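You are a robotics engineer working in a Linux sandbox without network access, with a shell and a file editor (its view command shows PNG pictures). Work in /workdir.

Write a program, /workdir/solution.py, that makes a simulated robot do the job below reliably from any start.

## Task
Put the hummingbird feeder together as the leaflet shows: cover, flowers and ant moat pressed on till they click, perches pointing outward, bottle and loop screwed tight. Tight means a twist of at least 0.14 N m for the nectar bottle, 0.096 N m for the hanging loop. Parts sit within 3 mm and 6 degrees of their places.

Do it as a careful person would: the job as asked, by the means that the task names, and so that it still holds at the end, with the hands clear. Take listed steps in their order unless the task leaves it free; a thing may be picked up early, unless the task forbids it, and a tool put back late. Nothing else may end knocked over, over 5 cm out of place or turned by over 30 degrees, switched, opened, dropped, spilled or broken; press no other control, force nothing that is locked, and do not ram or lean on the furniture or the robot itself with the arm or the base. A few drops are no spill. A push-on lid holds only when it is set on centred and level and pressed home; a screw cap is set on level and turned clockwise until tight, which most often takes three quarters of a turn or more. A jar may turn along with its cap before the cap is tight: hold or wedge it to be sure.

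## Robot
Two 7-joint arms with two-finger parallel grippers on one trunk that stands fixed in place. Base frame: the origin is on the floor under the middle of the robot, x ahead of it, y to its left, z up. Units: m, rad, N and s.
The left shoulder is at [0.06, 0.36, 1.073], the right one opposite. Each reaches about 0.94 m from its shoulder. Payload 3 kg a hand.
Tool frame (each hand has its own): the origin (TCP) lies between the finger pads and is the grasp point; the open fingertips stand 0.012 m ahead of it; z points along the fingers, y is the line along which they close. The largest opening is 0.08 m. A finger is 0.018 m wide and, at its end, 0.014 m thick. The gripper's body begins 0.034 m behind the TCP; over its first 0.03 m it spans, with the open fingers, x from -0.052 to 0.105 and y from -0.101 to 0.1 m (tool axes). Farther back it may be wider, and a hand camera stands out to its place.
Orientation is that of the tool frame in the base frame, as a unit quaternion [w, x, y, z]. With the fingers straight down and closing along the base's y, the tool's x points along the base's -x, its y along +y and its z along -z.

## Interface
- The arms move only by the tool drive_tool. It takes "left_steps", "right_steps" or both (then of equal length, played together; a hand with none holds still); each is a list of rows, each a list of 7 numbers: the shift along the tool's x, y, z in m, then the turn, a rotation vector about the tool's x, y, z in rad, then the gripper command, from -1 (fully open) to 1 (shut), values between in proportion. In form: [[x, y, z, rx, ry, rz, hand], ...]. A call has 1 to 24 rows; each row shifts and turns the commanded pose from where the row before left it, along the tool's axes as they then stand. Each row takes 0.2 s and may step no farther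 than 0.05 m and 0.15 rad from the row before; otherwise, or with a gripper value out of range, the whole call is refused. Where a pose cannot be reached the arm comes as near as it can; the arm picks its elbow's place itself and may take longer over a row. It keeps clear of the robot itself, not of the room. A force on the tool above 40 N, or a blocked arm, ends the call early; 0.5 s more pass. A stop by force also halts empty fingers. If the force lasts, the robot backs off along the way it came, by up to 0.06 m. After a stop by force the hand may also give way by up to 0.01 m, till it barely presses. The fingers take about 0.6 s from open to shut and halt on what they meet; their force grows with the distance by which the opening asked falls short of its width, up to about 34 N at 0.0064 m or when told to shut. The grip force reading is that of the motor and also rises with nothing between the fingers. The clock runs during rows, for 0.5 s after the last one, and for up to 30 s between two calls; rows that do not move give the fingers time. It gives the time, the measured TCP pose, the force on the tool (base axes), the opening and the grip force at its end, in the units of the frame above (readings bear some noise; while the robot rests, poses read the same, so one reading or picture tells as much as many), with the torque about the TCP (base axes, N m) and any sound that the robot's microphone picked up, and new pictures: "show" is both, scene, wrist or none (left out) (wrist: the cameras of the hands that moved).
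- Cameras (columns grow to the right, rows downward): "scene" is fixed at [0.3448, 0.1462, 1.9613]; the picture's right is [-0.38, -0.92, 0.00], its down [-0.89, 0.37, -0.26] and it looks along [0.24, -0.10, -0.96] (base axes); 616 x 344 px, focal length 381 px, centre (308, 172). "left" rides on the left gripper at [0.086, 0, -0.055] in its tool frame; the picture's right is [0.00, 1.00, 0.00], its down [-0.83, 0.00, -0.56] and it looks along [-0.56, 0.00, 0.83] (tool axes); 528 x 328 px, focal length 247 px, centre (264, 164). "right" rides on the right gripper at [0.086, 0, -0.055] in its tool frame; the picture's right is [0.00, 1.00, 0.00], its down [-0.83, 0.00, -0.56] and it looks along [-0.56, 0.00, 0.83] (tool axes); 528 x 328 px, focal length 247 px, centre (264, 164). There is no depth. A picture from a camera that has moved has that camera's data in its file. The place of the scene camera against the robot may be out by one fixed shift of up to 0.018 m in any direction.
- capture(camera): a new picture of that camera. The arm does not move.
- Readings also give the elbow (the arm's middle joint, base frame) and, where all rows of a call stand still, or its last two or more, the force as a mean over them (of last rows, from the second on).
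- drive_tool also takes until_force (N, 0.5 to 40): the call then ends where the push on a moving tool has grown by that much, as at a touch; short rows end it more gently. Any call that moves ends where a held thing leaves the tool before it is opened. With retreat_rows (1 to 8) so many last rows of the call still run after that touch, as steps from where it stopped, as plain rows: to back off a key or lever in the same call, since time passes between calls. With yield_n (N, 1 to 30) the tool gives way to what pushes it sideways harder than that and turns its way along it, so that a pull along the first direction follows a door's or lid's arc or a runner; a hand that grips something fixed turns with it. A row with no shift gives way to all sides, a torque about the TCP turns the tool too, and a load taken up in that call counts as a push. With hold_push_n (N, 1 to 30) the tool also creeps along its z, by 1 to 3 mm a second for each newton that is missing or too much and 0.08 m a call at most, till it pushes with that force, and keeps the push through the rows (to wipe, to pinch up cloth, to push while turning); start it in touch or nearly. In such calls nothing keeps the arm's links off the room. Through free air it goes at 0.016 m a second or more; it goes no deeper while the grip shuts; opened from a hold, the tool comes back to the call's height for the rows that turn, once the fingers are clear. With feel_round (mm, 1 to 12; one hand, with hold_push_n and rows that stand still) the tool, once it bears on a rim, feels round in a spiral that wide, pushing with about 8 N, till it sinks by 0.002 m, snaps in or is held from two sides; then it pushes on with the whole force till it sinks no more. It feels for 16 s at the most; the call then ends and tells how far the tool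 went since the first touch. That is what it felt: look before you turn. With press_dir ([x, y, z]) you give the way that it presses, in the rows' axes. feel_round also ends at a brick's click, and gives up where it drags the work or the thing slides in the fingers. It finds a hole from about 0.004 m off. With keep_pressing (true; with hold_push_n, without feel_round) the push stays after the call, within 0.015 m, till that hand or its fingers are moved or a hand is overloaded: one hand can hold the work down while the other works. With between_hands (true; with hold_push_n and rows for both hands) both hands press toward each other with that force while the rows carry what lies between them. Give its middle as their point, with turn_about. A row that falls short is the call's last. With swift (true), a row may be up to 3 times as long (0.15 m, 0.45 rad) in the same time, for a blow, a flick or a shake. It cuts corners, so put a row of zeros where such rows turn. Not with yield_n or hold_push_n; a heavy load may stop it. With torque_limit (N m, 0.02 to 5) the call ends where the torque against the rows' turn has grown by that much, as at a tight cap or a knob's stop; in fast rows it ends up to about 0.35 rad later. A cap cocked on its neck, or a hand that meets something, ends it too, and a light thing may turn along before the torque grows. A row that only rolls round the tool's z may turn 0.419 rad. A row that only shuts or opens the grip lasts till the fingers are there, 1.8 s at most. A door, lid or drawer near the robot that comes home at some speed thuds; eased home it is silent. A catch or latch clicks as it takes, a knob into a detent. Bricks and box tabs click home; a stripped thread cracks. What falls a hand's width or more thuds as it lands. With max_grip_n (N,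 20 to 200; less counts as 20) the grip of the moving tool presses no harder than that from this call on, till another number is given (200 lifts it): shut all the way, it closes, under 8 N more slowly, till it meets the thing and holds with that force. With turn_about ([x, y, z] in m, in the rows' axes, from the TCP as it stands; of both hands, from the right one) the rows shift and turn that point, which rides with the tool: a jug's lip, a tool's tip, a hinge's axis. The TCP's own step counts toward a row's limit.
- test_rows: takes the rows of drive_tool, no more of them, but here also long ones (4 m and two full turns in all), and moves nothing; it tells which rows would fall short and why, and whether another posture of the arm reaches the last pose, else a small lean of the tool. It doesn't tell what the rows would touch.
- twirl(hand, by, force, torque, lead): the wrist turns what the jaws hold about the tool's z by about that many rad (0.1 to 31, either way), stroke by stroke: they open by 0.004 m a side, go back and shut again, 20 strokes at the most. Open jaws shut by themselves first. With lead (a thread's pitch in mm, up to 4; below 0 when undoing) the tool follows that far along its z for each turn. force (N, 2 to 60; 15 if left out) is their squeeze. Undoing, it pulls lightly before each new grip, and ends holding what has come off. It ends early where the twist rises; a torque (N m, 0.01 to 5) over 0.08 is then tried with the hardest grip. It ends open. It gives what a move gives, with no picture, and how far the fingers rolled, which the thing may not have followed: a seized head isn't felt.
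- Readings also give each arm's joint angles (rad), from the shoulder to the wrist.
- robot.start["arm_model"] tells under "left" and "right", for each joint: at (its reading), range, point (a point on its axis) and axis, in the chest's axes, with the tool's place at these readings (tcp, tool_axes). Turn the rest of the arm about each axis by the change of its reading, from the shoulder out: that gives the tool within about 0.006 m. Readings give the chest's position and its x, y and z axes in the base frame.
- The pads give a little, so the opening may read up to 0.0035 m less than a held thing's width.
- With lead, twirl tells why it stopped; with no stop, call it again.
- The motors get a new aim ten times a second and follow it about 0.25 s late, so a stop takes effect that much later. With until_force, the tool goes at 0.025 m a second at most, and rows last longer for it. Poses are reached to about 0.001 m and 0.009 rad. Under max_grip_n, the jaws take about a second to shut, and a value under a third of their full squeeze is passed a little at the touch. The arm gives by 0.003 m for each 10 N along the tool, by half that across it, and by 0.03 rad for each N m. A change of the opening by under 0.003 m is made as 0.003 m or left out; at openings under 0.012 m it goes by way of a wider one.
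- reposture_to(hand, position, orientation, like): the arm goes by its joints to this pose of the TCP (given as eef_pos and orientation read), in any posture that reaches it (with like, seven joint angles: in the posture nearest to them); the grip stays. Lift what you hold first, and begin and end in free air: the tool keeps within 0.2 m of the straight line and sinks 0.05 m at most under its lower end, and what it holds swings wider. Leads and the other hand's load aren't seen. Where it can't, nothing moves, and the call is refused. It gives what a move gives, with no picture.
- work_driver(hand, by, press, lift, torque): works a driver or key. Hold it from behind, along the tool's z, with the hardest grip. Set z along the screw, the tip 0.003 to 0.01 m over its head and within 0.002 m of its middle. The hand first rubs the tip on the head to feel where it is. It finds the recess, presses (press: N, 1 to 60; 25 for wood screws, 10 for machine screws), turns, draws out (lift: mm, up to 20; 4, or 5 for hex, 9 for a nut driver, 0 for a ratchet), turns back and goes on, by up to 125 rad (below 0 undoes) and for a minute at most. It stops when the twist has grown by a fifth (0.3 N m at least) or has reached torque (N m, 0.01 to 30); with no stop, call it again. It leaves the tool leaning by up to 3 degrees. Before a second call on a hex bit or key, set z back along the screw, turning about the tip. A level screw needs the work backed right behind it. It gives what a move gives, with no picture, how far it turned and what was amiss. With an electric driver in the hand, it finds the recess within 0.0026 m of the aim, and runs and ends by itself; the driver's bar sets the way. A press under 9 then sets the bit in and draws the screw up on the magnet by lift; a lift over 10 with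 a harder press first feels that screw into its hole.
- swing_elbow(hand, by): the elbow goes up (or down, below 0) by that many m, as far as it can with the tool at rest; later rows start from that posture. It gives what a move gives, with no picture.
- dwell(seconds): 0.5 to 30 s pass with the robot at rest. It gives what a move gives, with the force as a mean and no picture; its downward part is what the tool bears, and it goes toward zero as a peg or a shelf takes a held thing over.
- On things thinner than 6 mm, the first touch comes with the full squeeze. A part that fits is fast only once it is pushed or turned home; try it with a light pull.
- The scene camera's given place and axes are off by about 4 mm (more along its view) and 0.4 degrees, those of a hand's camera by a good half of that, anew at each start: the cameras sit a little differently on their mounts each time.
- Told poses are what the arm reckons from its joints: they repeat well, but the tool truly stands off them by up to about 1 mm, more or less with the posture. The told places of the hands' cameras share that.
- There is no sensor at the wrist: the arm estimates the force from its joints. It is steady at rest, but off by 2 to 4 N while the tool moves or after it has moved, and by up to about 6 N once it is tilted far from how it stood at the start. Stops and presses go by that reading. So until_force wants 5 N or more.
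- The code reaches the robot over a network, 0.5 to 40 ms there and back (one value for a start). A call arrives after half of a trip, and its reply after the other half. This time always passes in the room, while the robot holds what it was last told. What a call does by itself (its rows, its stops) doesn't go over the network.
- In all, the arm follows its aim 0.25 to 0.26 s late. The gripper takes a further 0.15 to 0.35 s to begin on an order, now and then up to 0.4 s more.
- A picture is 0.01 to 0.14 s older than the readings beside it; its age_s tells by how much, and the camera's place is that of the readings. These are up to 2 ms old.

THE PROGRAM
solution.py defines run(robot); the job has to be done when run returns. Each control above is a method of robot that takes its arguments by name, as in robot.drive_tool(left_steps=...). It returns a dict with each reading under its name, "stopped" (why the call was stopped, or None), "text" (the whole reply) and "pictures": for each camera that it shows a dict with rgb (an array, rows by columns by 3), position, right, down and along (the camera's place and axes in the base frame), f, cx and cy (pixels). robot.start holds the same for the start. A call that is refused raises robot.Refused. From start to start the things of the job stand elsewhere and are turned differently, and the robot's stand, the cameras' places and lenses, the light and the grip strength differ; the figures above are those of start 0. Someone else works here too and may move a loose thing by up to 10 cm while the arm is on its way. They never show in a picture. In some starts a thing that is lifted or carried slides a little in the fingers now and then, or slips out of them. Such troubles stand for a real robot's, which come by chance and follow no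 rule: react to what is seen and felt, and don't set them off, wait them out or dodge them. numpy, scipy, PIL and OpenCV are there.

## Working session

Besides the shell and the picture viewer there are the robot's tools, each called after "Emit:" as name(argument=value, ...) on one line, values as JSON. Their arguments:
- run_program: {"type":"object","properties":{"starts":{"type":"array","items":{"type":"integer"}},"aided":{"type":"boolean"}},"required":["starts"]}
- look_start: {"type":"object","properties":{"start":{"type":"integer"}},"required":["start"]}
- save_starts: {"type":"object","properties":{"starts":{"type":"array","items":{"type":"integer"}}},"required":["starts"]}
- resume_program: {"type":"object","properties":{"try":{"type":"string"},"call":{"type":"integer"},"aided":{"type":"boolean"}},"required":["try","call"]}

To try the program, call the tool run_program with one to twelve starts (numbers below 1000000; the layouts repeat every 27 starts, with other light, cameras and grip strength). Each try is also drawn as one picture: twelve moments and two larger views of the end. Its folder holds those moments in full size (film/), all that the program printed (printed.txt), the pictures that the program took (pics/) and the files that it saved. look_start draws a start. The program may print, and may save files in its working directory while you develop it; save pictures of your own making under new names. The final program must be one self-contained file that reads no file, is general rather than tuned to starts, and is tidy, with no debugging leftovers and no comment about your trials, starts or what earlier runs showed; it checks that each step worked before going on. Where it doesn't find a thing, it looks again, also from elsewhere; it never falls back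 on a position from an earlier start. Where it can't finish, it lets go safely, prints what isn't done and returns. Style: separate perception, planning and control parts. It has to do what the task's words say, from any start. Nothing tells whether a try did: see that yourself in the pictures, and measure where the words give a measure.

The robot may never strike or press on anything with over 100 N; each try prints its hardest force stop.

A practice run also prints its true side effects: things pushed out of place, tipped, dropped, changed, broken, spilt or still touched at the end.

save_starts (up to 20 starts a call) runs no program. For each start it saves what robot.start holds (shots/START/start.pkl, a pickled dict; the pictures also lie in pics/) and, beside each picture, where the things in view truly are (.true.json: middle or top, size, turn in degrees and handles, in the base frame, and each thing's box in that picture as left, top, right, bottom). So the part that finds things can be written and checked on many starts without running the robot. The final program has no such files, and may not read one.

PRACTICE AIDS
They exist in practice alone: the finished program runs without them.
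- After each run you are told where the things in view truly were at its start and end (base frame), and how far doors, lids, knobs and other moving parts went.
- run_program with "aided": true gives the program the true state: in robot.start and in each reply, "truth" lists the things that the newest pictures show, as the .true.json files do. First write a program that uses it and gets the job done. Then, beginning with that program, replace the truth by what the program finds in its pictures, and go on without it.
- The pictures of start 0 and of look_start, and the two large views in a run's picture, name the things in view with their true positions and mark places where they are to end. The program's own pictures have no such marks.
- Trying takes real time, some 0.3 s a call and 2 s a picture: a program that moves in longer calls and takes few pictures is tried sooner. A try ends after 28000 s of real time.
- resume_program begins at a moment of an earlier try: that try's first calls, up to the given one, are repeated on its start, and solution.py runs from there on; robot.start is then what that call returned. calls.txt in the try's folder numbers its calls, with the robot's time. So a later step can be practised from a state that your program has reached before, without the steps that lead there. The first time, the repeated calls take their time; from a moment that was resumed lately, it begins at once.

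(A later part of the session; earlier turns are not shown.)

View /workdir/runs/045_start107/pics/559_right.png

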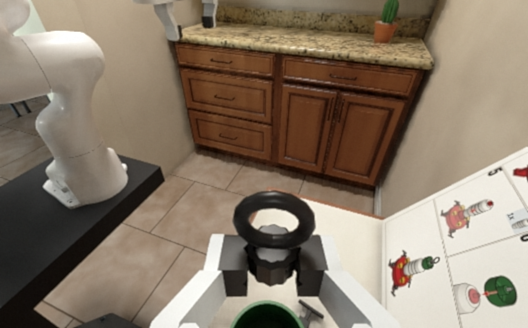

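```bash
cd /workdir/dev; grep -n "^def \|^class \|    def " src/20_perception.py; sed -n '/^def measure_held/,/^def /p' src/20_perception.py; sed -n '/    def measure_feeder/,/    def /p' src/20_perception.py;  sed -n '/    def confirm/,/    def /p' src/20_perception.py; sed -n '/^def fit_outlines/,/^def /p' src/20_perception.py
```

```text
5:class Trouble(Exception):
9:class View:
12:    def __init__(self, rgb, focal, centre, camera, fingers):
18:    def eye(self):
21:    def local(self, points):
24:    def project(self, points):
28:    def rays(self, pixels):
31:    def at_height(self, pixels, height):
35:    def shows(self, pixels, border=2):
38:    def silhouette(self, shape):
46:    def mask(self, shapes, grow=0):
50:    def finger_mask(self):
53:    def sees(self, point, top):
57:    def balance_on(self, top):
69:    def balanced(self):
73:def fill(size, polygons, grow=0):
84:def disc(radius):
88:def sample(image, pixels):
93:def contrast(colours, colour):
101:def hue_maps(image):
115:class Top:
120:    def __init__(self, pose, depth, width, leaflet):
126:    def height(self):
129:    def local(self, points):
132:    def inset(self, points):
137:    def leaflet_gap(self, points):
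142:    def grid(self, step):
147:    def free_points(self):
152:    def leaflet_cloud(self):
161:def triangulate_marks(views):
183:def brightness(views, points, hiding=()):
193:def fall_profile(layers, axis):
200:def find_sheet_plane(views):
215:def find_top_height(views, middle, normal):
235:def find_leaflet(views, height, middle, normal):
250:def find_top(views):
258:    def steps(yaw):
262:    def edge(falls, places, start, way):
287:class Plan:
292:    def __init__(self, view, top, hiding=()):
309:    def _clear_map(self, image, coloured):
320:    def cells(self, points):
326:    def point(self, cell, height):
330:    def cover(self, parts, grow=0):
333:    def match(self, parts, slack):
360:    def blot_out(self, parts):
366:    def patches(self, colour):
378:    def identify(self, parts, spot, slack, span):
382:        def attempt(angle):
395:    def sightings(self):
412:def window(image, low, size):
418:def merge(sightings, wanted):
446:def outline(view, solids):
477:def clutter(view, others, colour):
488:def find_edges(view, colour, pixels, outward, reach):
501:def fit_outlines(views, parts, others, pivot, spread=ON_TOP, reaches=(8, 5, 3, 2, 2), mount_spread=(0,) * 6):
552:def match_closely(plan, part, others):
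570:def find_peg_turn(views, cover, others, turns):
591:def measure_held(view, part, tool, others):
613:class Traces:
616:    def __init__(self, views, kind, others, top):
632:    def _likeness(self, image):
643:    def agreement(self, points, least=-1):
649:    def clearance(self, points):
653:    def samples(self, count):
657:    def locate(self, places, count=1):
666:    def pose_near(self, guess):
697:class Scene:
700:    def __init__(self, top):
706:    def others(self, *parts):
709:    def fitted(self, *kinds):
712:    def lying(self, kind):
715:    def free_seats(self, kind):
721:    def skew(self, perch):
725:    def stands_diagonally(self):
729:    def count_in(self, part):
733:    def count_out(self, part):
738:    def without(self, parts):
743:    def foreseen(self, kind):
751:    def move_feeder(self, motion):
756:    def take_stock(self, views):
776:    def missing(self):
779:    def find_strays(self, views):
796:    def inspect(self, views, part):
812:    def measure(self, view, part):
833:    def measure_feeder(self, view, guide, held=()):
853:    def confirm(self, view, part):
def measure_held(view, part, tool, others):
    """The pose of a part between the fingers: about as it was gripped, or else as it has slid since."""
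    kind, pivot = part.kind, frame(tool[:3, 3]) @ turn(Z, azimuth(tool[:3, 1]) - 90)
    fit = fit_outlines([view], [part], others, pivot, (0.0005, 0.0004, 0.0005, 0.004, 0.01, 0.04), (5, 3, 2, 2))
    doubtful = fit.support < 0.5 and fit.points > 70
    guesses = [raised(part.pose, -slide) for slide in (0.003, 0.007, 0.011) if doubtful]
    if kind is LOOP:        # it may have lain rolled, and it is turned up on its way
        guesses = [shifted(part.pose, tool[:3, :3] @ slide) @ turn(Z, spin) for spin in (0, 20, -20)
                   for slide in box((0, 0.004, -0.004), (0,), (0, 0.004))]
    pose = fit.motion @ part.pose
    for guess in guesses:
        other = fit_outlines([view], [Part(kind, guess)], others, pivot,
                             (0.001, 0.0005, 0.002, 0.004, 0.06, 0.2 if kind is LOOP else 0.04))
        if other.support > max(fit.support + 0.1, 0.55):
            fit, pose = other, other.motion @ guess
    if doubtful and fit.support < (0.5 if kind is LOOP else 0.25):
        raise Trouble(f"the {kind.name} has shifted between the fingers")
    return pose if fit.support > 0.4 else part.pose


# ---------------------------------------------------------------- parts that have fallen

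class Traces:
    """Where some views show the colour of a kind of part that none of the other parts accounts for."""

    def __init__(self, views, kind, others, top):
        self.views, self.kind, self.top = views, kind, top
        self.others = [other for other in others if other.kind.colour == kind.colour or other.kind not in (BASE, MOAT)]
        known = [solid.points for other in others for solid in other.solids() if solid.colour == kind.colour]
        known += [moved(other.pose, SOCKET) for other in others if other.kind is COVER]      # it is dark in there
        known.append(np.vstack([top.leaflet, top.leaflet * (X + Y) + top.height * Z]))      # and so it is under there
        self.supports = KDTree(np.vstack([top.leaflet_cloud, *(other.cloud for other in others)]))
        ground = [moved(top.pose, box((0.003, top.size[0] - 0.003), (0.003, top.size[1] - 0.003), (0,)))]
        self.maps = []
        for view in views:
            unknown = view.finger_mask | view.mask(known, grow=1)
            if kind.colour in ("black", "clear"):
                unknown |= ~view.mask(ground)
            likeness = cv2.dilate(self._likeness(view.balanced), np.ones((3, 3))) * ~unknown
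            self.maps.append(np.pad(likeness[1:-1, 1:-1], 1).astype(np.float32))

    def _likeness(self, image):
        hues = hue_maps(image)
        if self.kind.colour == "black":
            light = contrast(image, "black") * -1
            ground = cv2.morphologyEx(light, cv2.MORPH_CLOSE, np.ones((45, 45), np.uint8))
            return np.clip((0.53 - light / (ground + 0.01)) / 0.1, -1, -np.maximum(hues["green"], hues["red"]))
        if self.kind.colour == "clear":
            blue = (image[..., 2] - image[..., 0]) / (image[..., 2] + image[..., 0] + 0.08)
            return np.clip((cv2.GaussianBlur(blue, (0, 0), 2) - 0.02) / 0.02, -1, 1) * (hues["red"] < 0)
        return hues[self.kind.colour]

    def agreement(self, points, least=-1):
        """For each set of points, how well they fall on the traces."""
        scores = [np.maximum(sample(image, view.project(some)), least).mean(axis=1)
                  for some in np.array_split(points, len(points) // 5000 + 1) for view, image in zip(self.views, self.maps)]
        return np.hstack([np.mean(scores[k:k + len(self.views)], axis=0) for k in range(0, len(scores), len(self.views))])

    def clearance(self, points):
        """How far points are over the top, or from another thing if that is nearer."""
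        return np.minimum(points[:, 2] - self.top.height, self.supports.query(points)[0])

    def samples(self, count):
        """Some points of the part, from its middle."""
        return np.random.default_rng(0).choice(self.kind.cloud, count) - self.kind.middle

    def locate(self, places, count=1):
        """The places, well apart, at which the part's middle most likely is, however the part is turned."""
        spun = np.vstack(around(self.samples(12) @ self.kind.rest[:3, :3].T, 5))
        scores, found = self.agreement(places[:, None] + spun, least=-0.2), []
        for _ in range(count):
            found.append(places[scores.argmax()])
            scores[np.linalg.norm(places - found[-1], axis=1) < 0.03 + self.kind.radius] = -1
        return found

    def pose_near(self, guess):
        """The pose of the part near a guess, and the evidence for it."""
        kind, steps = self.kind, np.arange(-0.036, 0.037, 0.004)
        places = guess.middle + box(steps, steps, steps)
        clearance = self.clearance(places)
        middle, = self.locate(places[(clearance > 0.002) & (clearance < 0.5 * kind.radius + 0.005)])
        attitudes = np.concatenate([Rotation.random(1200, random_state=0).as_matrix(),
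                                    [(turn(Z, angle) @ kind.rest)[:3, :3] for angle in range(0, 360, 10)]])
        shapes, middles = self.samples(70) @ attitudes.transpose(0, 2, 1), np.tile(middle, (len(attitudes), 1))
        floors = self.top.height - (attitudes[:, 2] @ (kind.points - kind.middle).T).min(axis=1)
        shifts = np.vstack([np.zeros(3), np.eye(3), -np.eye(3)])
        for step in (0.006, 0.003, 0.003, 0.0015, 0.0015):
            trials = middles + step * shifts[:, None]
            trials[..., 2] = np.maximum(trials[..., 2], floors)
            scores = np.array([self.agreement(shapes + some[:, None]) for some in trials])
            middles = trials[scores.argmax(axis=0), np.arange(len(attitudes))]
        best = np.argsort(-scores.max(axis=0))[:16]
        found = []
        for pose in [guess.pose, *(frame(middles[k], attitudes[k]) @ frame(-kind.middle) for k in best)]:
            fit = fit_outlines(self.views, [Part(kind, pose)], self.others, frame(moved(pose, kind.middle)),
                               (0.005,) * 3 + (0.3,) * 3, (6, 4, 3, 2, 2))
            cloud = moved(fit.motion @ pose, kind.cloud)
            doubt = 50 * max(abs(self.clearance(cloud).min()) - 0.003, 0)
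            if kind.colour == "black":      # shadows have outlines too, but they do not fill them
                doubt += max(0.75 - self.agreement(cloud[None])[0], 0)
            found.append((fit.motion @ pose, fit.support * min(fit.points / 100, 1) - doubt))
        return max(found, key=lambda item: item[1])


# ---------------------------------------------------------------- keeping track of the parts

class Scene:
    """What is known of the top and of the parts on it."""

    def __init__(self, top):
        self.top = top
        self.loose = []
        self.feeder = []    # the parts that are in place, the base first
        self.site = None    # where the feeder is to stand

    def others(self, *parts):
        return [part for part in self.loose + self.feeder if part not in parts]

    def fitted(self, *kinds):
        return [part for part in self.feeder if part.kind in kinds]

    def lying(self, kind):
        return [part for part in self.loose if part.kind is kind]

    def free_seats(self, kind):
        if kind is BASE:    # its tabs square to the edges of the top
            return [frame(self.site, self.top.pose[:3, :3]) @ turn(Z, angle) for angle in range(0, 360, 90)]
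        poses = [onto.pose @ seat for onto in self.fitted(JOINTS[kind].onto) for seat in seats(kind)]
        return [pose for pose in poses if all(apart(pose[:3, 3], part.position) > 0.02 for part in self.fitted(kind))]

    def skew(self, perch):
        """By how much a perch is turned on its peg from pointing straight out."""
        return wrapped(azimuth(perch.pose[:3, 0]) - azimuth(self.feeder[0].pose[:3, 0]), 90)

    def stands_diagonally(self):
        """Whether the feeder's tabs point about toward the corners of the top, where the arms get at every perch."""
        return abs(wrapped(azimuth(self.feeder[0].pose[:3, 0]) - azimuth(self.top.pose[:3, 0]) + 48, 90)) < 12

    def count_in(self, part):
        self.loose.remove(part)
        self.feeder.append(part)

    def count_out(self, part):
        self.feeder.remove(part)
        self.loose.append(part)
        part.doubtful = True

    def without(self, parts):
        scene = Scene(self.top)
        scene.site, scene.feeder, scene.loose = self.site, list(self.feeder), [part for part in self.loose if part not in parts]
        return scene

    def foreseen(self, kind):
        """The scene as it will be when a kind of part is due."""
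        scene = self.without([part for part in self.loose if KINDS.index(part.kind) < KINDS.index(kind)])
        for earlier in KINDS[:KINDS.index(kind)]:
            while len(scene.fitted(earlier)) < earlier.count:
                scene.feeder.append(Part(earlier, scene.free_seats(earlier)[0]))
        return scene

    def move_feeder(self, motion):
        for part in self.feeder:
            part.pose = motion @ part.pose
        self.site = self.feeder[0].position

    def take_stock(self, views):
        """Finds the feeder and all loose parts in views from above."""
        for view in views:
            view.balance_on(self.top)
        plans = [Plan(view, self.top) for view in views]
        if self.feeder:
            sighting = max((plan.identify(self.feeder, spot, 0.03, 90) for plan in plans
                            for spot in [self.site, *plan.patches("red")]), key=lambda item: item.weight)
            self.move_feeder(sighting.pose @ inverse(self.feeder[0].pose))
            for plan in plans:
                plan.blot_out(self.feeder)
        latest = self.feeder[1:][-1:]   # it may have come off again
        wanted = {kind: kind.count - len(set(self.fitted(kind)) - set(latest)) for kind in KINDS}
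        known, self.loose = self.loose, merge([sighting for plan in plans for sighting in plan.sightings()], wanted)
        if latest and len(self.lying(latest[0].kind)) == wanted[latest[0].kind]:
            self.feeder.pop()
        for part in self.loose if self.site is not None else ():
            part.doubtful = not any(other.kind is part.kind and not other.doubtful and not other.askew
                                    and apart(other.middle, part.middle) < 0.012 for other in known)

    def missing(self):
        return [kind for kind in KINDS for _ in range(kind.count - len(self.lying(kind) + self.fitted(kind)))]

    def find_strays(self, views):
        """Looks for the missing parts on the top and on the other parts, lying any way up."""
        for kind in self.missing():
            grid = self.top.grid(0.005)
            grounds = np.vstack([grid[self.top.leaflet_gap(grid) > 0], *(part.cloud for part in self.others())])
            middle, found = moved(kind.rest, kind.middle), []
            for place in Traces(views, kind, self.others(), self.top).locate(grounds + middle[2] * Z, 6):
                guess = Part(kind, shifted(kind.rest, place - middle))
                nearest = sorted((view for view in views if view.sees(place, self.top)),
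                                 key=lambda view: np.linalg.norm(view.eye - place))[:4]
                if len(nearest) > 1:
                    found.append(Traces(nearest, kind, self.others(), self.top).pose_near(guess))
            pose, support = max(found, key=lambda item: item[1], default=(None, 0))
            if support < 0.3:
                raise Trouble(f"a {kind.name} is not in sight")
            self.loose.append(Part(kind, pose, doubtful=True))

    def inspect(self, views, part):
        """Finds out from several sides how a part lies that may have fallen."""
        kind, others = part.kind, self.others(part)
        pose, support = Traces(views, kind, others, self.top).pose_near(part) if len(views) > 1 else (None, 0)
        part.pose, part.doubtful = pose if support > 0.3 else part.pose, False
        seated = kind in JOINTS and not JOINTS[kind].clicks and any(
            within(seat, part.pose, 0.0035 + JOINTS[kind].depth / 2, 11) for seat in self.free_seats(kind))
        part.askew = support > 0.3 and not seated and bool(
            kind.lean(part.pose[2, :3]) > 11 or part.cloud[:, 2].min() > self.top.height + 0.006
            or any(other.kind.hollow and apart(other.middle, part.middle) < 0.06 for other in others))
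        if seated:
            part.pose = frame(part.position) @ turn(Z, azimuth(part.pose[:3, 0]))
            self.count_in(part)
        elif not part.askew:
            part.pose = kind.laid(part.pose, self.top.height)

    def measure(self, view, part):
        """Measures the pose of a lying part from close by, and corrects the places of its neighbours."""
        others = self.others(part)
        if part.askew:
            fit = fit_outlines([view], [part], Traces([], part.kind, others, self.top).others, frame(part.middle),
                               (0.003, 0.003, 0.0005, 0.03, 0.03, 0.08), (5, 3, 2, 2))
            pose, evidence = fit.motion @ part.pose, fit.support + 0.3 if fit.points > 30 else 1
        else:
            plan = Plan(view, self.top, [solid.points for fitted in self.feeder for solid in fitted.solids()])
            for other in self.loose:
                if other is not part and not other.askew and apart(other.middle, part.middle) < 0.2:
                    match = plan.match([other], 0.012)
                    if match.seen > 0.8 * match.area and match.score > 0.4 * match.area and np.linalg.norm(match.shift) > 0.002:
                        other.pose = shifted(other.pose, match.shift)
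            pose, evidence = match_closely(plan, part, others)
        if evidence < (0.42 if part.kind is BOTTLE else 0.55):
            raise Trouble(f"the {part.kind.name} is not where it was")
        part.pose = pose
        if part.kind is COVER and not part.askew:
            part.pose = turned(part.pose, find_peg_turn([view], part, others, np.arange(-45.0, 45.0))[0])

    def measure_feeder(self, view, guide, held=()):
        """Measures where the feeder stands, going by one of its parts; tells by how much it has turned."""
        base, before = self.feeder[0], self.feeder[0].pose
        if guide.kind in (BASE, COVER):
            hiding = [solid.points for part in [*held, *self.fitted(BOTTLE, MOAT, LOOP)] for solid in part.solids()]
            sighting = Plan(view, self.top, hiding).identify(self.fitted(BASE, PERCH, COVER, FLOWER), base.position, 0.012, 90)
            motion = sighting.pose @ inverse(before)
            if sighting.quality > 0.3 and not within(before, sighting.pose, 0.003, 4):
                self.move_feeder(motion)
            parts, spread = self.fitted(BASE, COVER, FLOWER), (0.003, 0.003, 0, 0, 0, 0.05)
        else:
            parts, spread = [guide], (0.003, 0.003, 0.0003, 0, 0, 0)
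        fit = fit_outlines([view], parts, self.others(*parts), guide.pose, spread)
        if fit.points > 30:
            if fit.support < 0.3:
                self.move_feeder(before @ inverse(base.pose))
                raise Trouble("the feeder is not where it was")
            self.move_feeder(fit.motion)
        return azimuth((base.pose @ inverse(before))[:3, 0])

    def confirm(self, view, part):
        """Checks that a part stands in the feeder as it should, and measures how it is turned there."""
        self.measure_feeder(view, self.fitted(JOINTS[part.kind].onto)[0] if part.kind in JOINTS else part)
        others = self.others(part)
        fit = fit_outlines([view], [part], others, part.pose, (0.001, 0.001, 0.0005, 0, 0, 0.1), (5, 3, 2, 2))
        clicked = part.kind in JOINTS and JOINTS[part.kind].clicks
        if fit.points > 30 and fit.support < (0.35 if part.kind is LOOP else 0.3) and not clicked:
            if part.kind in (PERCH, LOOP):
                self.count_out(part)
            raise Trouble(f"the {part.kind.name} is not seen in its place")
        if part.kind is COVER:
            part.pose = turned(part.pose, find_peg_turn([view], part, others, np.arange(-12, 12, 0.5))[0])
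        elif part.kind in (PERCH, FLOWER, LOOP) and fit.support > 0.4:
            play = (moved(fit.motion, part.position) - part.position) * (X + Y) * (part.kind is PERCH)
            part.pose = shifted(turned(part.pose, azimuth(fit.motion[:3, 0])), play)


    def measure_feeder(self, view, guide, held=()):
        """Measures where the feeder stands, going by one of its parts; tells by how much it has turned."""
        base, before = self.feeder[0], self.feeder[0].pose
        if guide.kind in (BASE, COVER):
            hiding = [solid.points for part in [*held, *self.fitted(BOTTLE, MOAT, LOOP)] for solid in part.solids()]
            sighting = Plan(view, self.top, hiding).identify(self.fitted(BASE, PERCH, COVER, FLOWER), base.position, 0.012, 90)
            motion = sighting.pose @ inverse(before)
            if sighting.quality > 0.3 and not within(before, sighting.pose, 0.003, 4):
                self.move_feeder(motion)
            parts, spread = self.fitted(BASE, COVER, FLOWER), (0.003, 0.003, 0, 0, 0, 0.05)
        else:
            parts, spread = [guide], (0.003, 0.003, 0.0003, 0, 0, 0)
        fit = fit_outlines([view], parts, self.others(*parts), guide.pose, spread)
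        if fit.points > 30:
            if fit.support < 0.3:
                self.move_feeder(before @ inverse(base.pose))
                raise Trouble("the feeder is not where it was")
            self.move_feeder(fit.motion)
        return azimuth((base.pose @ inverse(before))[:3, 0])

    def confirm(self, view, part):
    def confirm(self, view, part):
        """Checks that a part stands in the feeder as it should, and measures how it is turned there."""
        self.measure_feeder(view, self.fitted(JOINTS[part.kind].onto)[0] if part.kind in JOINTS else part)
        others = self.others(part)
        fit = fit_outlines([view], [part], others, part.pose, (0.001, 0.001, 0.0005, 0, 0, 0.1), (5, 3, 2, 2))
        clicked = part.kind in JOINTS and JOINTS[part.kind].clicks
        if fit.points > 30 and fit.support < (0.35 if part.kind is LOOP else 0.3) and not clicked:
            if part.kind in (PERCH, LOOP):
                self.count_out(part)
            raise Trouble(f"the {part.kind.name} is not seen in its place")
        if part.kind is COVER:
            part.pose = turned(part.pose, find_peg_turn([view], part, others, np.arange(-12, 12, 0.5))[0])
        elif part.kind in (PERCH, FLOWER, LOOP) and fit.support > 0.4:
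            play = (moved(fit.motion, part.position) - part.position) * (X + Y) * (part.kind is PERCH)
            part.pose = shifted(turned(part.pose, azimuth(fit.motion[:3, 0])), play)


def fit_outlines(views, parts, others, pivot, spread=ON_TOP, reaches=(8, 5, 3, 2, 2), mount_spread=(0,) * 6):
    """The rigid motion that lays the parts' outlines on the edges in the views.

    The spreads tell how far the parts (in the pivot's frame) and the camera's mount may be off.
    Support is the share of the outlines that lies on an edge afterwards.
    """
    solids = [solid for part in parts for solid in part.solids()]
    colours = sorted({solid.colour for solid in solids if solid.sharp})
    limits = {(view, colour): clutter(view, list(others) + [part for part in parts if part.kind.colour != colour
                                                            and len(parts) > 1], colour)
              for view in views for colour in colours}
    spreads, state = np.array([*spread, *mount_spread, EDGE_BIAS], float), np.zeros(13)
    cameras = [view.camera for view in views]
    support = count = 0
    for reach in (*reaches, None):
        motion = pivot @ frame(state[:3], rotation(state[3:6])) @ inverse(pivot)
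        mount = frame(state[6:9], rotation(state[9:12]))
        rows, offsets, strengths = [np.zeros((0, 13))], [np.zeros(0)], [np.zeros(0)]
        for view, camera in zip(views, cameras):
            view.camera = camera @ mount
            for colour in colours:
                points, pixels, outward = outline(view, [solid._replace(points=moved(motion, solid.points))
                                                         for solid in solids if solid.colour == colour])
                column, row = pixels.round().astype(int).T
                keep = limits[view, colour][row, column] < points[:, 2] + 0.001
                points, pixels, outward = points[keep], pixels[keep], outward[keep]
                if not len(points):
                    continue
                offset, strength = find_edges(view, colour, pixels, outward, reach or 2)
                local = view.local(points)
                slope = np.c_[outward, -(outward * local[:, :2]).sum(axis=1) / local[:, 2]] * view.focal / local[:, 2:]
                pull = slope @ view.camera[:3, :3].T
                lever = points - moved(motion, pivot[:3, 3])
                rows.append(np.c_[pull @ pivot[:3, :3], np.cross(lever, pull) @ pivot[:3, :3],
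                                  -slope, -np.cross(local, slope), np.ones(len(points))])
                offsets.append(offset - state[12])
                strengths.append(strength / max(0.3 * np.percentile(strength, 75), 0.025))
            view.camera = camera
        rows, offsets, found = np.vstack(rows) * spreads, np.concatenate(offsets), np.concatenate(strengths) > 1
        count, support = len(found), np.sum(found & (np.abs(offsets) < 0.9)) / max(len(found), 1)
        if reach is None or found.sum() < 8:
            break
        rows, offsets, step = rows[found], offsets[found], np.zeros(13)
        prior = state / np.maximum(spreads, 1e-12)
        for scale in (reach / 2, reach / 4, reach / 5):
            weights = 0.5 / (1 + ((offsets - rows @ step) / scale) ** 2)
            step = np.linalg.solve(rows.T * weights @ rows + np.eye(13), rows.T * weights @ offsets - prior)
        state += step * spreads
    return Fit(motion, mount, support, count)


def match_closely(plan, part, others):
```

```bash
cd /workdir/dev; grep -n "LOOP" src/30_planning.py src/10_parts.py; sed -n '/^def grasps/,/^def /p' src/*.py; cat ../runs/045_start107/pics/559_right.json; ls ../runs/045_start107/pics | tr '\n' ' '
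```

```text
src/30_planning.py:247:    LOOP: [Hold((-0.0124, 0, 0.0117), (0,), 0.0196, 0.0018, (0,), (-20,)),
src/30_planning.py:262:    LOOP: [(0.005 * Z, polar(1, angle), 0.0196) for angle in range(0, 180, 30)] + [
src/30_planning.py:292:                cost = hold.cost + 0.03 * abs(pitch + 20 * (fits and kind in (BOTTLE, LOOP))) + 0.05 * abs(roll)
src/30_planning.py:329:    found, cloud, hooked = [], part.cloud, part.kind is LOOP and not part.askew
src/30_planning.py:365:TOP_GRIPS = {BOTTLE: TopGrip(0.090, 0.075, 0.0546), LOOP: TopGrip(RING_HEIGHT + 0.003, 0.045, 0.006)}
src/30_planning.py:647:        facings = azimuth(part.pose[:3, 0]) + np.arange(0, 360, 180 if part.kind is LOOP else 20)
src/10_parts.py:100:LOOP = Kind("loop", 1, "black", 360, [
src/10_parts.py:104:KINDS = (BASE, PERCH, COVER, FLOWER, BOTTLE, MOAT, LOOP)
src/10_parts.py:115:          LOOP: Joint(MOAT, 0.007, 0.004, depth=0.003, turns=3, press=16)}
src/10_parts.py:127:    height = {BOTTLE: 0.018, MOAT: 0.1075, LOOP: 0.029}[kind]
def grasps(kind):
    """The grasps of a part that lies as it should, the cheapest first."""
    found, cloud = [], moved(kind.rest, kind.cloud)
    for hold in HOLDS[kind]:
        for facing, pitch, roll in itertools.product(hold.facings, PITCHES, hold.rolls):
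            opening = hold.width + (0.011 if roll else 0.015)
            pose = tool_pose(hold.point, facing, pitch, roll) @ frame(hold.corner * np.sign(pitch) * X)
            if (pose := deepest(pose, opening, hold.tip_height, cloud)) is not None:
                fits = pitch in hold.fitting_pitches and abs(roll) <= 15 * (kind is BOTTLE)
                cost = hold.cost + 0.03 * abs(pitch + 20 * (fits and kind in (BOTTLE, LOOP))) + 0.05 * abs(roll)
                found.append(Grasp(inverse(kind.rest) @ pose, opening, hold.width, cost, fits))
    return sorted(found, key=lambda grasp: grasp.cost)


def pinches(part):
{"position": [0.6801, 0.0429, 1.2323], "right": [0.9358, 0.3523, 0.0079], "down": [0.2243, -0.5784, -0.7844], "along": [-0.2717, 0.7358, -0.6203], "f": 246.8, "cx": 264.0, "cy": 164.0, "age_s": 0.131}000_left.json 000_left.png 000_right.json 000_right.png 000_scene.json 000_scene.png 002_left.json 002_left.png 004_left.json 004_left.png 008_left.json 008_left.png 010_left.json 010_left.png 014_right.json 014_right.png 016_right.json 016_right.png 018_right.json 018_right.png 021_right.json 021_right.png 025_left.json 025_left.png 027_left.json 027_left.png 030_left.json 030_left.png 032_left.json 032_left.png 036_right.json 036_right.png 038_right.json 038_right.png 041_right.json 041_right.png 043_right.json 043_right.png 046_right.json 046_right.png 048_right.json 048_right.png 051_right.json 051_right.png 053_right.json 053_right.png 055_right.json 055_right.png 058_right.json 058_right.png 060_right.json 060_right.png 063_right.json 063_right.png 067_right.json 067_right.png 089_right.json 089_right.png 093_right.json 093_right.png 112_right.json 112_right.png 115_right.json 115_right.png 132_right.json 132_right.png 135_right.json 135_right.png 145_right.json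 145_right.png 158_right.json 158_right.png 164_left.json 164_left.png 166_left.json 166_left.png 168_left.json 168_left.png 170_left.json 170_left.png 172_left.json 172_left.png 174_left.json 174_left.png 177_left.json 177_left.png 179_left.json 179_left.png 182_left.json 182_left.png 192_left.json 192_left.png 204_left.json 204_left.png 206_left.json 206_left.png 216_left.json 216_left.png 226_left.json 226_left.png 230_right.json 230_right.png 248_right.json 248_right.png 252_left.json 252_left.png 263_left.json 263_left.png 275_left.json 275_left.png 279_right.json 279_right.png 290_right.json 290_right.png 302_right.json 302_right.png 309_left.json 309_left.png 318_left.json 318_left.png 330_left.json 330_left.png 332_left.json 332_left.png 341_left.json 341_left.png 352_left.json 352_left.png 356_right.json 356_right.png 365_right.json 365_right.png 376_right.json 376_right.png 379_left.json 379_left.png 389_left.json 389_left.png 399_left.json 399_left.png 402_right.json 402_right.png 404_right.json 404_right.png 415_right.json 415_right.png 428_right.json 428_right.png 433_right.json 433_right.png 441_right.json 441_right.png 450_right.json 450_right.png 458_right.json 458_right.png 466_right.json 466_right.png 474_right.json 474_right.png 482_right.json 482_right.png 490_right.json 490_right.png 492_right.json 492_right.png 494_right.json 494_right.png 496_right.json 496_right.png 503_right.json 503_right.png 512_right.json 512_right.png 518_right.json 518_right.png 520_right.json 520_right.png 530_right.json 530_right.png 542_right.json 542_right.png 544_right.json 544_right.png 547_right.json 547_right.png 559_right.json 559_right.png 571_right.json 571_right.png 578_left.json 578_left.png 581_left.json 581_left.png 583_left.json 583_left.png 585_left.json 585_left.png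 588_right.json 588_right.png 590_right.json 590_right.png 592_right.json 592_right.png 594_right.json 594_right.png 598_left.json 598_left.png 600_left.json 600_left.png 602_left.json 602_left.png 605_left.json 605_left.png 609_left.json 609_left.png 612_left.json 612_left.png 620_left.json 620_left.png 622_left.json 622_left.png 624_left.json 624_left.png 626_left.json 626_left.png 629_right.json 629_right.png 631_right.json 631_right.png 633_right.json 633_right.png 635_right.json 635_right.png 641_left.json 641_left.png 643_left.json 643_left.png 645_left.json 645_left.png 647_left.json 647_left.png 650_right.json 650_right.png 652_right.json 652_right.png 654_right.json 654_right.png 656_right.json 656_right.png 661_left.json 661_left.png 663_left.json 663_left.png 665_left.json 665_left.png 667_left.json 667_left.png 670_right.json 670_right.png 672_right.json 672_right.png 674_right.json 674_right.png 676_right.json 676_right.png 682_left.json 682_left.png 684_left.json 684_left.png 686_left.json 686_left.png 688_left.json 688_left.png 691_right.json 691_right.png 693_right.json 693_right.png 695_right.json 695_right.png 697_right.json 697_right.png 702_left.json 702_left.png 704_left.json 704_left.png 706_left.json 706_left.png 708_left.json 708_left.png 712_right.json 712_right.png 714_right.json 714_right.png 716_right.json 716_right.png 719_right.json 719_right.png 725_left.json 725_left.png 727_left.json 727_left.png 729_left.json 729_left.png 731_left.json 731_left.png 735_right.json 735_right.png 737_right.json 737_right.png 739_right.json 739_right.png 741_right.json 741_right.png 746_left.json 746_left.png 748_left.json 748_left.png 751_left.json 751_left.png 753_left.json 753_left.png 758_right.json 758_right.png 760_right.json 760_right.png 762_right.json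 762_right.png 764_right.json 764_right.png 768_left.json 768_left.png 770_left.json 770_left.png 772_left.json 772_left.png 774_left.json 774_left.png 777_right.json 777_right.png 779_right.json 779_right.png 781_right.json 781_right.png 783_right.json 783_right.png 790_left.json 790_left.png 792_left.json 792_left.png 794_left.json 794_left.png 797_left.json 797_left.png 800_left.json 800_left.png 803_left.json 803_left.png 810_left.json 810_left.png 812_left.json 812_left.png 814_left.json 814_left.png 816_left.json 816_left.png 820_right.json 820_right.png 822_right.json 822_right.png 824_right.json 824_right.png 826_right.json 826_right.png 830_left.json 830_left.png 833_left.json 833_left.png 835_left.json 835_left.png 837_left.json 837_left.png 840_right.json 840_right.png 842_right.json 842_right.png 844_right.json 844_right.png 846_right.json 846_right.png 849_left.json 849_left.png 851_left.json 851_left.png 853_left.json 853_left.png 856_left.json 856_left.png 859_left.json 859_left.png 863_left.json 863_left.png 871_left.json 871_left.png 873_left.json 873_left.png 875_left.json 875_left.png 877_left.json 877_left.png 881_right.json 881_right.png 883_right.json 883_right.png 885_right.json 885_right.png 887_right.json 887_right.png 892_left.json 892_left.png 894_left.json 894_left.png 896_left.json 896_left.png 898_left.json 898_left.png 902_right.json 902_right.png 905_right.json 905_right.png 907_right.json 907_right.png 909_right.json 909_right.png 915_left.json 915_left.png 917_left.json 917_left.png 919_left.json 919_left.png 921_left.json 921_left.png 925_right.json 925_right.png 927_right.json 927_right.png 929_right.json 929_right.png 931_right.json 931_right.png 
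```

```bash
cd /workdir/dev; grep -n "HOVER =\|STANDOFF =" src/*.py; sed -n 236,284p src/30_planning.py; cat ld.py; cat rs.py | head -40; cat tail.py | head -120
```

```text
src/30_planning.py:374:    STANDOFF = 0.075        # back along the tool, where a part is looked at before it is picked
src/30_planning.py:375:    HOVER = 0.055           # over a place, where it is looked at before a part is put there
            Hold((0, 0, 0.013), (90, 270), 0.0138, 0.0062, (0, 12, -12), cost=1, corner=0.004),
            Hold((0, 0, 0.012), (16, 32, 148, 164, 196, 212, 328, 344), 0.018, 0.0062, cost=2.5, corner=0.004),
            Hold((0, 0, 0.013), (58, 74, 106, 122, 238, 254, 286, 302), 0.018, 0.0062, cost=3, corner=0.004)],
    COVER: [Hold(0.021 * Z, range(45, 360, 90), 0.0489, 0.014, (0,), SLIGHT_PITCHES)],
    FLOWER: [Hold(0.0132 * Z, range(18, 360, 36), 0.0258, 0.0035, (0,), SLIGHT_PITCHES)],
    BOTTLE: [Hold((0.024, 0, 0.0277), (0,), 0.0546, 0.003, ROUND_ROLLS, (-27, -20, -10)),
             Hold((0.024, 0, 0.0277), (180,), 0.0546, 0.003, ROUND_ROLLS, cost=0.5),
             Hold((0, 0, 0.0277), (0, 180), 0.0546, 0.003, ROUND_ROLLS),
             Hold((-0.019, 0, 0.0277), (0, 180), 0.0546, 0.003, ROUND_ROLLS, cost=0.4),
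             Hold((-0.048, 0, 0.0277), (0, 180), 0.042, 0.003, ROUND_ROLLS, cost=1)],
    MOAT: [Hold(0.02 * Z, range(0, 360, 20), 0.0513, 0.006, (0,), SLIGHT_PITCHES)],
    LOOP: [Hold((-0.0124, 0, 0.0117), (0,), 0.0196, 0.0018, (0,), (-20,)),
           Hold((-0.0130, 0, 0.0125), (180,), 0.0196, 0.0018),
           Hold((0.0062, 0, 0.0064), (0, 180), 0.0276, 0.0014, cost=1, corner=0.005),
           Hold((-0.0125, 0, 0.013), (14, 28, 152, 166, 194, 208, 332, 346), 0.025, 0.007, cost=2, corner=0.005)]}

# Where a part can be pinched however it lies: the point between the pads, the line across them and the width.
PINCHES = {
    BASE: [(polar(0.0608, angle) + 0.02 * Z, polar(1, angle), 0.0025) for angle in range(45, 360, 90)],
    PERCH: [(0.009 * Z, Y, 0.0138), (0.012 * Z, X, 0.0138), (0.0084 * Z, Z, 0.0166),
            (0.0265 * X + 0.0025 * Z, Y, 0.036), (0.0155 * X + 0.0025 * Z, Y, 0.0045)],
    COVER: [(0.021 * Z, polar(1, angle), 0.0489) for angle in range(0, 180, 15)],
    FLOWER: [(0.007 * Z, Z, 0.0141)] + [(height * Z, polar(1, angle), width) for angle in range(18, 180, 36)
                                        for height, width in ((0.0132, 0.0258), (0.005, 0.0176))],
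    BOTTLE: [(height * Z, polar(1, angle), 0.0556) for angle in range(0, 180, 20) for height in (0.045, 0.08)],
    MOAT: [(0.018 * Z, polar(1, angle), 0.0513) for angle in range(0, 180, 20)],
    LOOP: [(0.005 * Z, polar(1, angle), 0.0196) for angle in range(0, 180, 30)] + [
        (RING_HEIGHT * Z, X, 0.028), ((RING_HEIGHT + 0.008) * Z, Y, 0.0052), (0.0197 * Z, Z, 0.0393)]}


def deepest(pose, opening, tip_height, cloud, width=None):
    """A tool's pose drawn back till it clears the ground and a part on it; None if that leaves nothing to hold.

    With a width, the fingers must also be free to close on that width.
    """
    boxes = gripper_boxes(opening)
    lows = box_bounds(pose, boxes)[0][:, 2]
    least = max(max(tip_height - lows[:2].min(), 0.0045 - lows[2:].min()) / -pose[2, 2], -0.002)
    for back in np.arange(least, 0.0105, 0.002):
        local = moved(inverse(backed(pose, back)), cloud)
        if box_distances(local, boxes[4:7]).min() >= 0.002 and (width is None or min(
                box_distances(local, fingers[:4]).min() for fingers in (boxes, gripper_boxes(width + 0.003))) > 0):
            return backed(pose, back)
    return None


@cache
def grasps(kind):
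    """The grasps of a part that lies as it should, the cheapest first."""
import sys,glob,pickle,time; sys.path.insert(0,'/workdir/dev')
from prog import *
from sheet import sheet
K={k.name+'#'*i:k for k in KINDS for i in range(6)}
def mk(o):
    p=Part(K[o[0]],o[1])
    if len(o)>2: p.doubtful,p.askew=o[2:4]
    return p
def load(f):
    objs,truth=pickle.load(open(f,'rb')); out=[]; scene=None
    for o in objs:
        if isinstance(o,tuple) and o[0]=='scene':
            scene=Scene(Top(*o[1])); scene.loose=[mk(x) for x in o[2]]; scene.feeder=[mk(x) for x in o[3]]; scene.site=o[4]; o=scene
        elif isinstance(o,tuple) and o[0]=='view':
            v=View(cv2.imdecode(o[7],1),o[2],o[3]+0.5,o[4],o[5]); v.white=o[6]; o=v
        elif isinstance(o,tuple) and o[0]=='part':
            o=next(p for p in scene.loose+scene.feeder if p.kind is K[o[1]] and np.allclose(p.pose,o[2]))
        out.append(o)
    return out,truth
def overlay(v,parts,scale=2):
    im=cv2.resize(v.rgb,None,fx=scale,fy=scale,interpolation=cv2.INTER_CUBIC); im=(255*(im/255.)**0.75).astype(np.uint8)
    for p in parts:
        solids=p.solids()
        for col in {s.colour for s in solids if s.sharp}:
            try: _,px,_=outline(v,[s for s in solids if s.colour==col])
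            except Exception: continue
            for q in (px*scale+(scale-1)/2).round().astype(int)[::2]:
                if 0<=q[0]<im.shape[1] and 0<=q[1]<im.shape[0]: im[q[1],q[0]]=(0,255,255)
    return im
if __name__=='__main__':
    run=sys.argv[1]; ims=[]; scale=2 if len(sys.argv)<5 else 1
    for n in sys.argv[2:]:
        for f in sorted(glob.glob(f'/workdir/runs/{run}/d{int(n):04d}_*.pkl'))[-1:]:
            o,t=load(f); ims+=[overlay(v,o[0].feeder+o[0].loose,scale) for v in o if isinstance(v,View)]
    sheet(ims,1 if scale==2 and len(ims)<3 else 2,'/workdir/dev/a.png',1 if len(ims)<7 else 0.5 if scale==2 else 1)
"""usage: rs.py RUN STATE key=value... builds solution.py to resume with a changed state"""
import sys,pickle,os
d=pickle.load(open(f'/workdir/runs/{sys.argv[1]}/s{int(sys.argv[2]):04d}.pkl','rb'))
for kv in sys.argv[3:]:
    k,v=kv.split('=',1); d[k]=eval(v)
pickle.dump(d,open('/workdir/dev/resume.pkl','wb')); os.system('cd /workdir/dev; python build.py tail.py resume.pkl'); print('active',d['active'],'feeder',len(d['feeder']))


# ---- development logging
import pickle, time, base64, traceback
LOG = dict(calls=0, job=None, truth=[], n=0, t0=time.time())
RESUME = None
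def P(*a):
    line = ' '.join(map(str, ('[%d]' % LOG['calls'], *a)))
    with open('log.txt', 'a') as f: f.write(line + '\n')
    if a[0].startswith(('DONE', 'GAVE', 'not clear')): print(line)
class Spy:
    def __init__(s, robot): s.r = robot; s.start = robot.start; s.Refused = robot.Refused
    def __getattr__(s, name):
        def call(**k):
            r = getattr(s.r, name)(**k); LOG['calls'] += 1
            if name == 'capture':
                LOG['truth'] = r.get('truth', []); LOG['n'] += 1
            else:
                if name != 'drive_tool': P('   call', name, k.get('hand'), np.round(r[k['hand'] + '_joint angles'], 1))
                extra = [l[:170] for l in r['text'].split('\n') if not l.startswith(('clock', 'left_', 'right_', 'chest', 'left joints', 'right joints')) and 'changed by as much' not in l and not l.startswith('stops so far')]
                if extra and name == 'drive_tool': P('   text', extra)
                for h in ('left', 'right'):
                    if h + '_steps' in k and LOG['job']:
                        arm = LOG['job'].arms[h]; w, *xyz = r[h + '_orientation']; R = Rotation.from_quat([*xyz, w]).as_matrix()
                        e = arm.reach.posture(np.array(r[h + '_eef_pos']), R[:, 2]).elbow - r[h + '_elbow']
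                        if np.linalg.norm(e) > 0.12: P('   elbow off', h, e.round(2))
            return r
        return call
def truth_error(part):
    T = [t for t in LOG['truth'] if part.kind.name in t['name']]
    if not T: return ''
    c = moved(part.pose, (part.kind.points.min(0) + part.kind.points.max(0)) / 2)
    t = min(T, key=lambda t: np.linalg.norm(c - t['centre']))
    ref = part.pose[:3, 0] if part.pose[2, 2] > 0.8 else part.footing[:3, 0]
    yaw = t['yaw'] + {FLOWER: -90, BOTTLE: 180, LOOP: -90 if part.pose[2, 2] < 0.8 else 0}.get(part.kind, 0)
    return 'err %s yaw %.1f tilt %.0f/%d' % (((c - t['centre']) * 1e3).round(1), wrapped(azimuth(ref) - yaw, 90 if part.kind is COVER else part.kind.symmetry or 1), angle_between(part.pose[:3, 2], Z), t['tilt'])
_fit = fit_outlines
def fit_outlines(views, parts, others, pivot, *a, **k):
    f = _fit(views, parts, others, pivot, *a, **k); LOG.setdefault('fits', []).append('%.2f/%d' % (f.support, f.points)); return f
def fits(): return ' '.join(LOG.pop('fits', [])[-3:])
def dump(tag, *objects):
    out = []
    for o in objects:
        if isinstance(o, View): o = ('view', LOG['n'], o.focal, o.centre, o.camera, o.fingers, o.white, cv2.imencode('.png', o.rgb)[1])
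        elif isinstance(o, Part): o = ('part', kn(o.kind), o.pose)
        elif isinstance(o, Scene): o = ('scene', (o.top.pose, *o.top.size, o.top.leaflet), [(kn(p.kind), p.pose, p.doubtful, p.askew) for p in o.loose], [(p.kind.name, p.pose) for p in o.feeder], o.site)
        out.append(o)
    pickle.dump((out, LOG['truth']), open('d%04d_%s.pkl' % (LOG['calls'], tag), 'wb'))
def wrap(cls, name, before=None, after=None):
    f = getattr(cls, name); static = isinstance(cls.__dict__[name], staticmethod)
    def g(*a, **k):
        if before: before(*a, **k)
        try: r = f(*a, **k)
        except Trouble as e: P('  !', name, e, fits()); raise
        if after: after(r, *a, **k)
        return r
    setattr(cls, name, staticmethod(g) if static else g)
def kn(k): return k.name
def state(job):
    s = job.scene
    return dict(top=(s.top.pose, *s.top.size, s.top.leaflet), loose=[(kn(p.kind), p.pose, p.doubtful, p.askew) for p in s.loose], feeder=[(p.kind.name, p.pose) for p in s.feeder], site=s.site,
                arms={h: (a.opening, a.calibrated, a.mount, a.offset) for h, a in job.arms.items()}, active=job.active and job.active.side,
                screwed=job.screwed, tight=[p.kind.name for p in job.tight], calls=LOG['calls'])
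wrap(Job, 'advance', lambda job: job.scene and pickle.dump(state(job), open('s%04d.pkl' % LOG['calls'], 'wb')))
wrap(Job, 'carry_out', lambda job, m: P('MOVE', m.reach.side, kn(m.part.kind), 'seat' if m.seated else 'lay', 'cost %.1f' % m.cost, m.part.middle[:2].round(3), '->', m.goal[:2, 3].round(3), 'pitch %.0f' % angle_between((m.part.pose @ m.grasp.pose)[:3, 2], -Z), 't%.0f' % (time.time() - LOG['t0'])))
wrap(Job, 'calibrate', None, lambda r, job, arm: P(' calib', arm.side, arm.calibrated, (arm.mount[:3, 3] * 1e3).round(1), (rotation_vector(arm.mount[:3, :3]) * 1e3).round(1), 'top %.4f' % (job.scene.top.height - arm.offset[2]), fits()))
wrap(Scene, 'take_stock', lambda s, views: dump('stock', s, *views), lambda r, s, views: P(' stock', 'top %.3f' % s.top.height, ' '.join('%s%s' % (p.kind.name[:3], p.middle[:2].round(2)) for p in s.loose), fits()[:0]))
wrap(Scene, 'measure', lambda s, v, p: dump('measure', s, v, p), lambda r, s, v, p: P(' measure', kn(p.kind), truth_error(p), fits()))
wrap(Scene, 'measure_feeder', lambda s, v, g, held=(): dump('feeder', s, v, g, *held), lambda r, s, v, g, held=(): P(' feeder', g.kind.name, 'turn %.1f' % r, g.position.round(4), truth_error(g), fits()))
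wrap(Scene, 'confirm', None, lambda r, s, v, p: P(' confirm', truth_error(p), 'rel %.1f' % wrapped(azimuth(p.pose[:3, 0]) - azimuth(s.feeder[0].pose[:3, 0]), 90), fits()))
wrap(Scene, 'inspect', lambda s, views, p: dump('inspect', s, p, *views), lambda r, s, views, p: P(' inspect', p.kind.name, len(views), 'askew', p.askew, 'fitted', p in s.feeder, p.middle.round(3), 'lean %.0f' % p.kind.lean(p.pose[2, :3]), truth_error(p), fits()))
wrap(Scene, 'find_strays', None, lambda r, s, views: P(' strays', ' '.join('%s%s' % (p.kind.name[:3], p.middle.round(3)) for p in s.loose if p.doubtful)))
wrap(Job, 'trim', lambda job, p: P('TRIM', p.position.round(3), 'skew %.1f' % job.scene.skew(p)), lambda r, job, p: P(' trimmed', 'skew %.1f' % job.scene.skew(p)))
wrap(Job, 'nudge', None, lambda r, job, p, way, a: P('  nudge', r, '%.1f' % a, job.active and job.active.side, job.active and job.active.opening))
wrap(Job, 'recover', lambda job, t: P('SETBACK', t, *([] if isinstance(t, Trouble) else traceback.format_exception(t))))
_undone = Job.undone
Job.undone = lambda job: [] if LOG.get('stop') and len(job.scene.feeder) >= LOG['stop'] else _undone(job)
wrap(Arm, 'slide', lambda arm, s, pressing: P('  slide from', arm.pose[:3, 3].round(4), pressing), lambda r, arm, s, pressing: P('  slid to', arm.pose[:3, 3].round(4), arm.reading[arm.side + '_wrist_force']))
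def _held0(job, view):
    arm, part, grasp, _ = job.load; LOG['g'] = grasp.pose; part.pose = arm.pose @ inverse(grasp.pose); dump('held', job.scene, view, part, arm.pose)
def _held1(r, job, view):
    c = inverse(job.load.grasp.pose) @ LOG['g']
    P(' held', (c[:3, 3] * 1e3).round(1), np.degrees(rotation_vector(c[:3, :3])).round(1), 'w', job.load.arm.width, truth_error(job.load.part), fits())
wrap(Job, 'check_load', _held0, _held1)
wrap(Arm, 'grip', None, lambda r, arm, w: r or P('  grip wanted', w, 'got', arm.width))
wrap(Arm, 'press', None, lambda r, arm, h, f: P('  press', f, '%.1f' % (r * 1e3), arm.clicked))
wrap(Arm, 'search', None, lambda r, arm: P('  search', 'z %.4f' % arm.pose[2, 3], arm.clicked))
wrap(Arm, 'screw', None, lambda r, arm, a, p: P('  screw', a, 'z %.4f' % arm.pose[2, 3], 'F', arm.bearing))
def run(robot):
    job = LOG['job'] = Job(Spy(robot))
    if RESUME:
        d = pickle.loads(base64.b64decode(RESUME)); K = {k.name + '#' * i: k for k in KINDS for i in range(6)}; s = job.scene = Scene(Top(*d['top'])); LOG['calls'] = d['calls']
        s.loose, s.feeder, s.site = [Part(K[x[0]], x[1]) for x in d['loose']], [Part(K[n], p) for n, p in d['feeder']], d['site']
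        for p, x in zip(s.loose, d['loose']): p.doubtful, p.askew = x[2:] or (False, False)
        job.planner = Planner(s, [a.reach for a in job.arms.values()]); job.active = job.arms.get(d['active'])
        for h, a in job.arms.items(): a.opening, a.calibrated, a.mount, a.offset = d['arms'][h]
        LOG['stop'] = d.get('stop'); LOG['drop'] = d.get('drop'); job.screwed = d['screwed']; job.tight = [p for p in s.feeder if p.kind.name in d['tight']]
    try:
        job.assemble(); P('DONE setbacks', job.setbacks.total(), 't%.0f' % (time.time() - LOG['t0']))
    except SETBACKS as trouble:
        P('GAVE UP', trouble)
        try: job.let_go()
        except Trouble as e: P('not clear', e)
```

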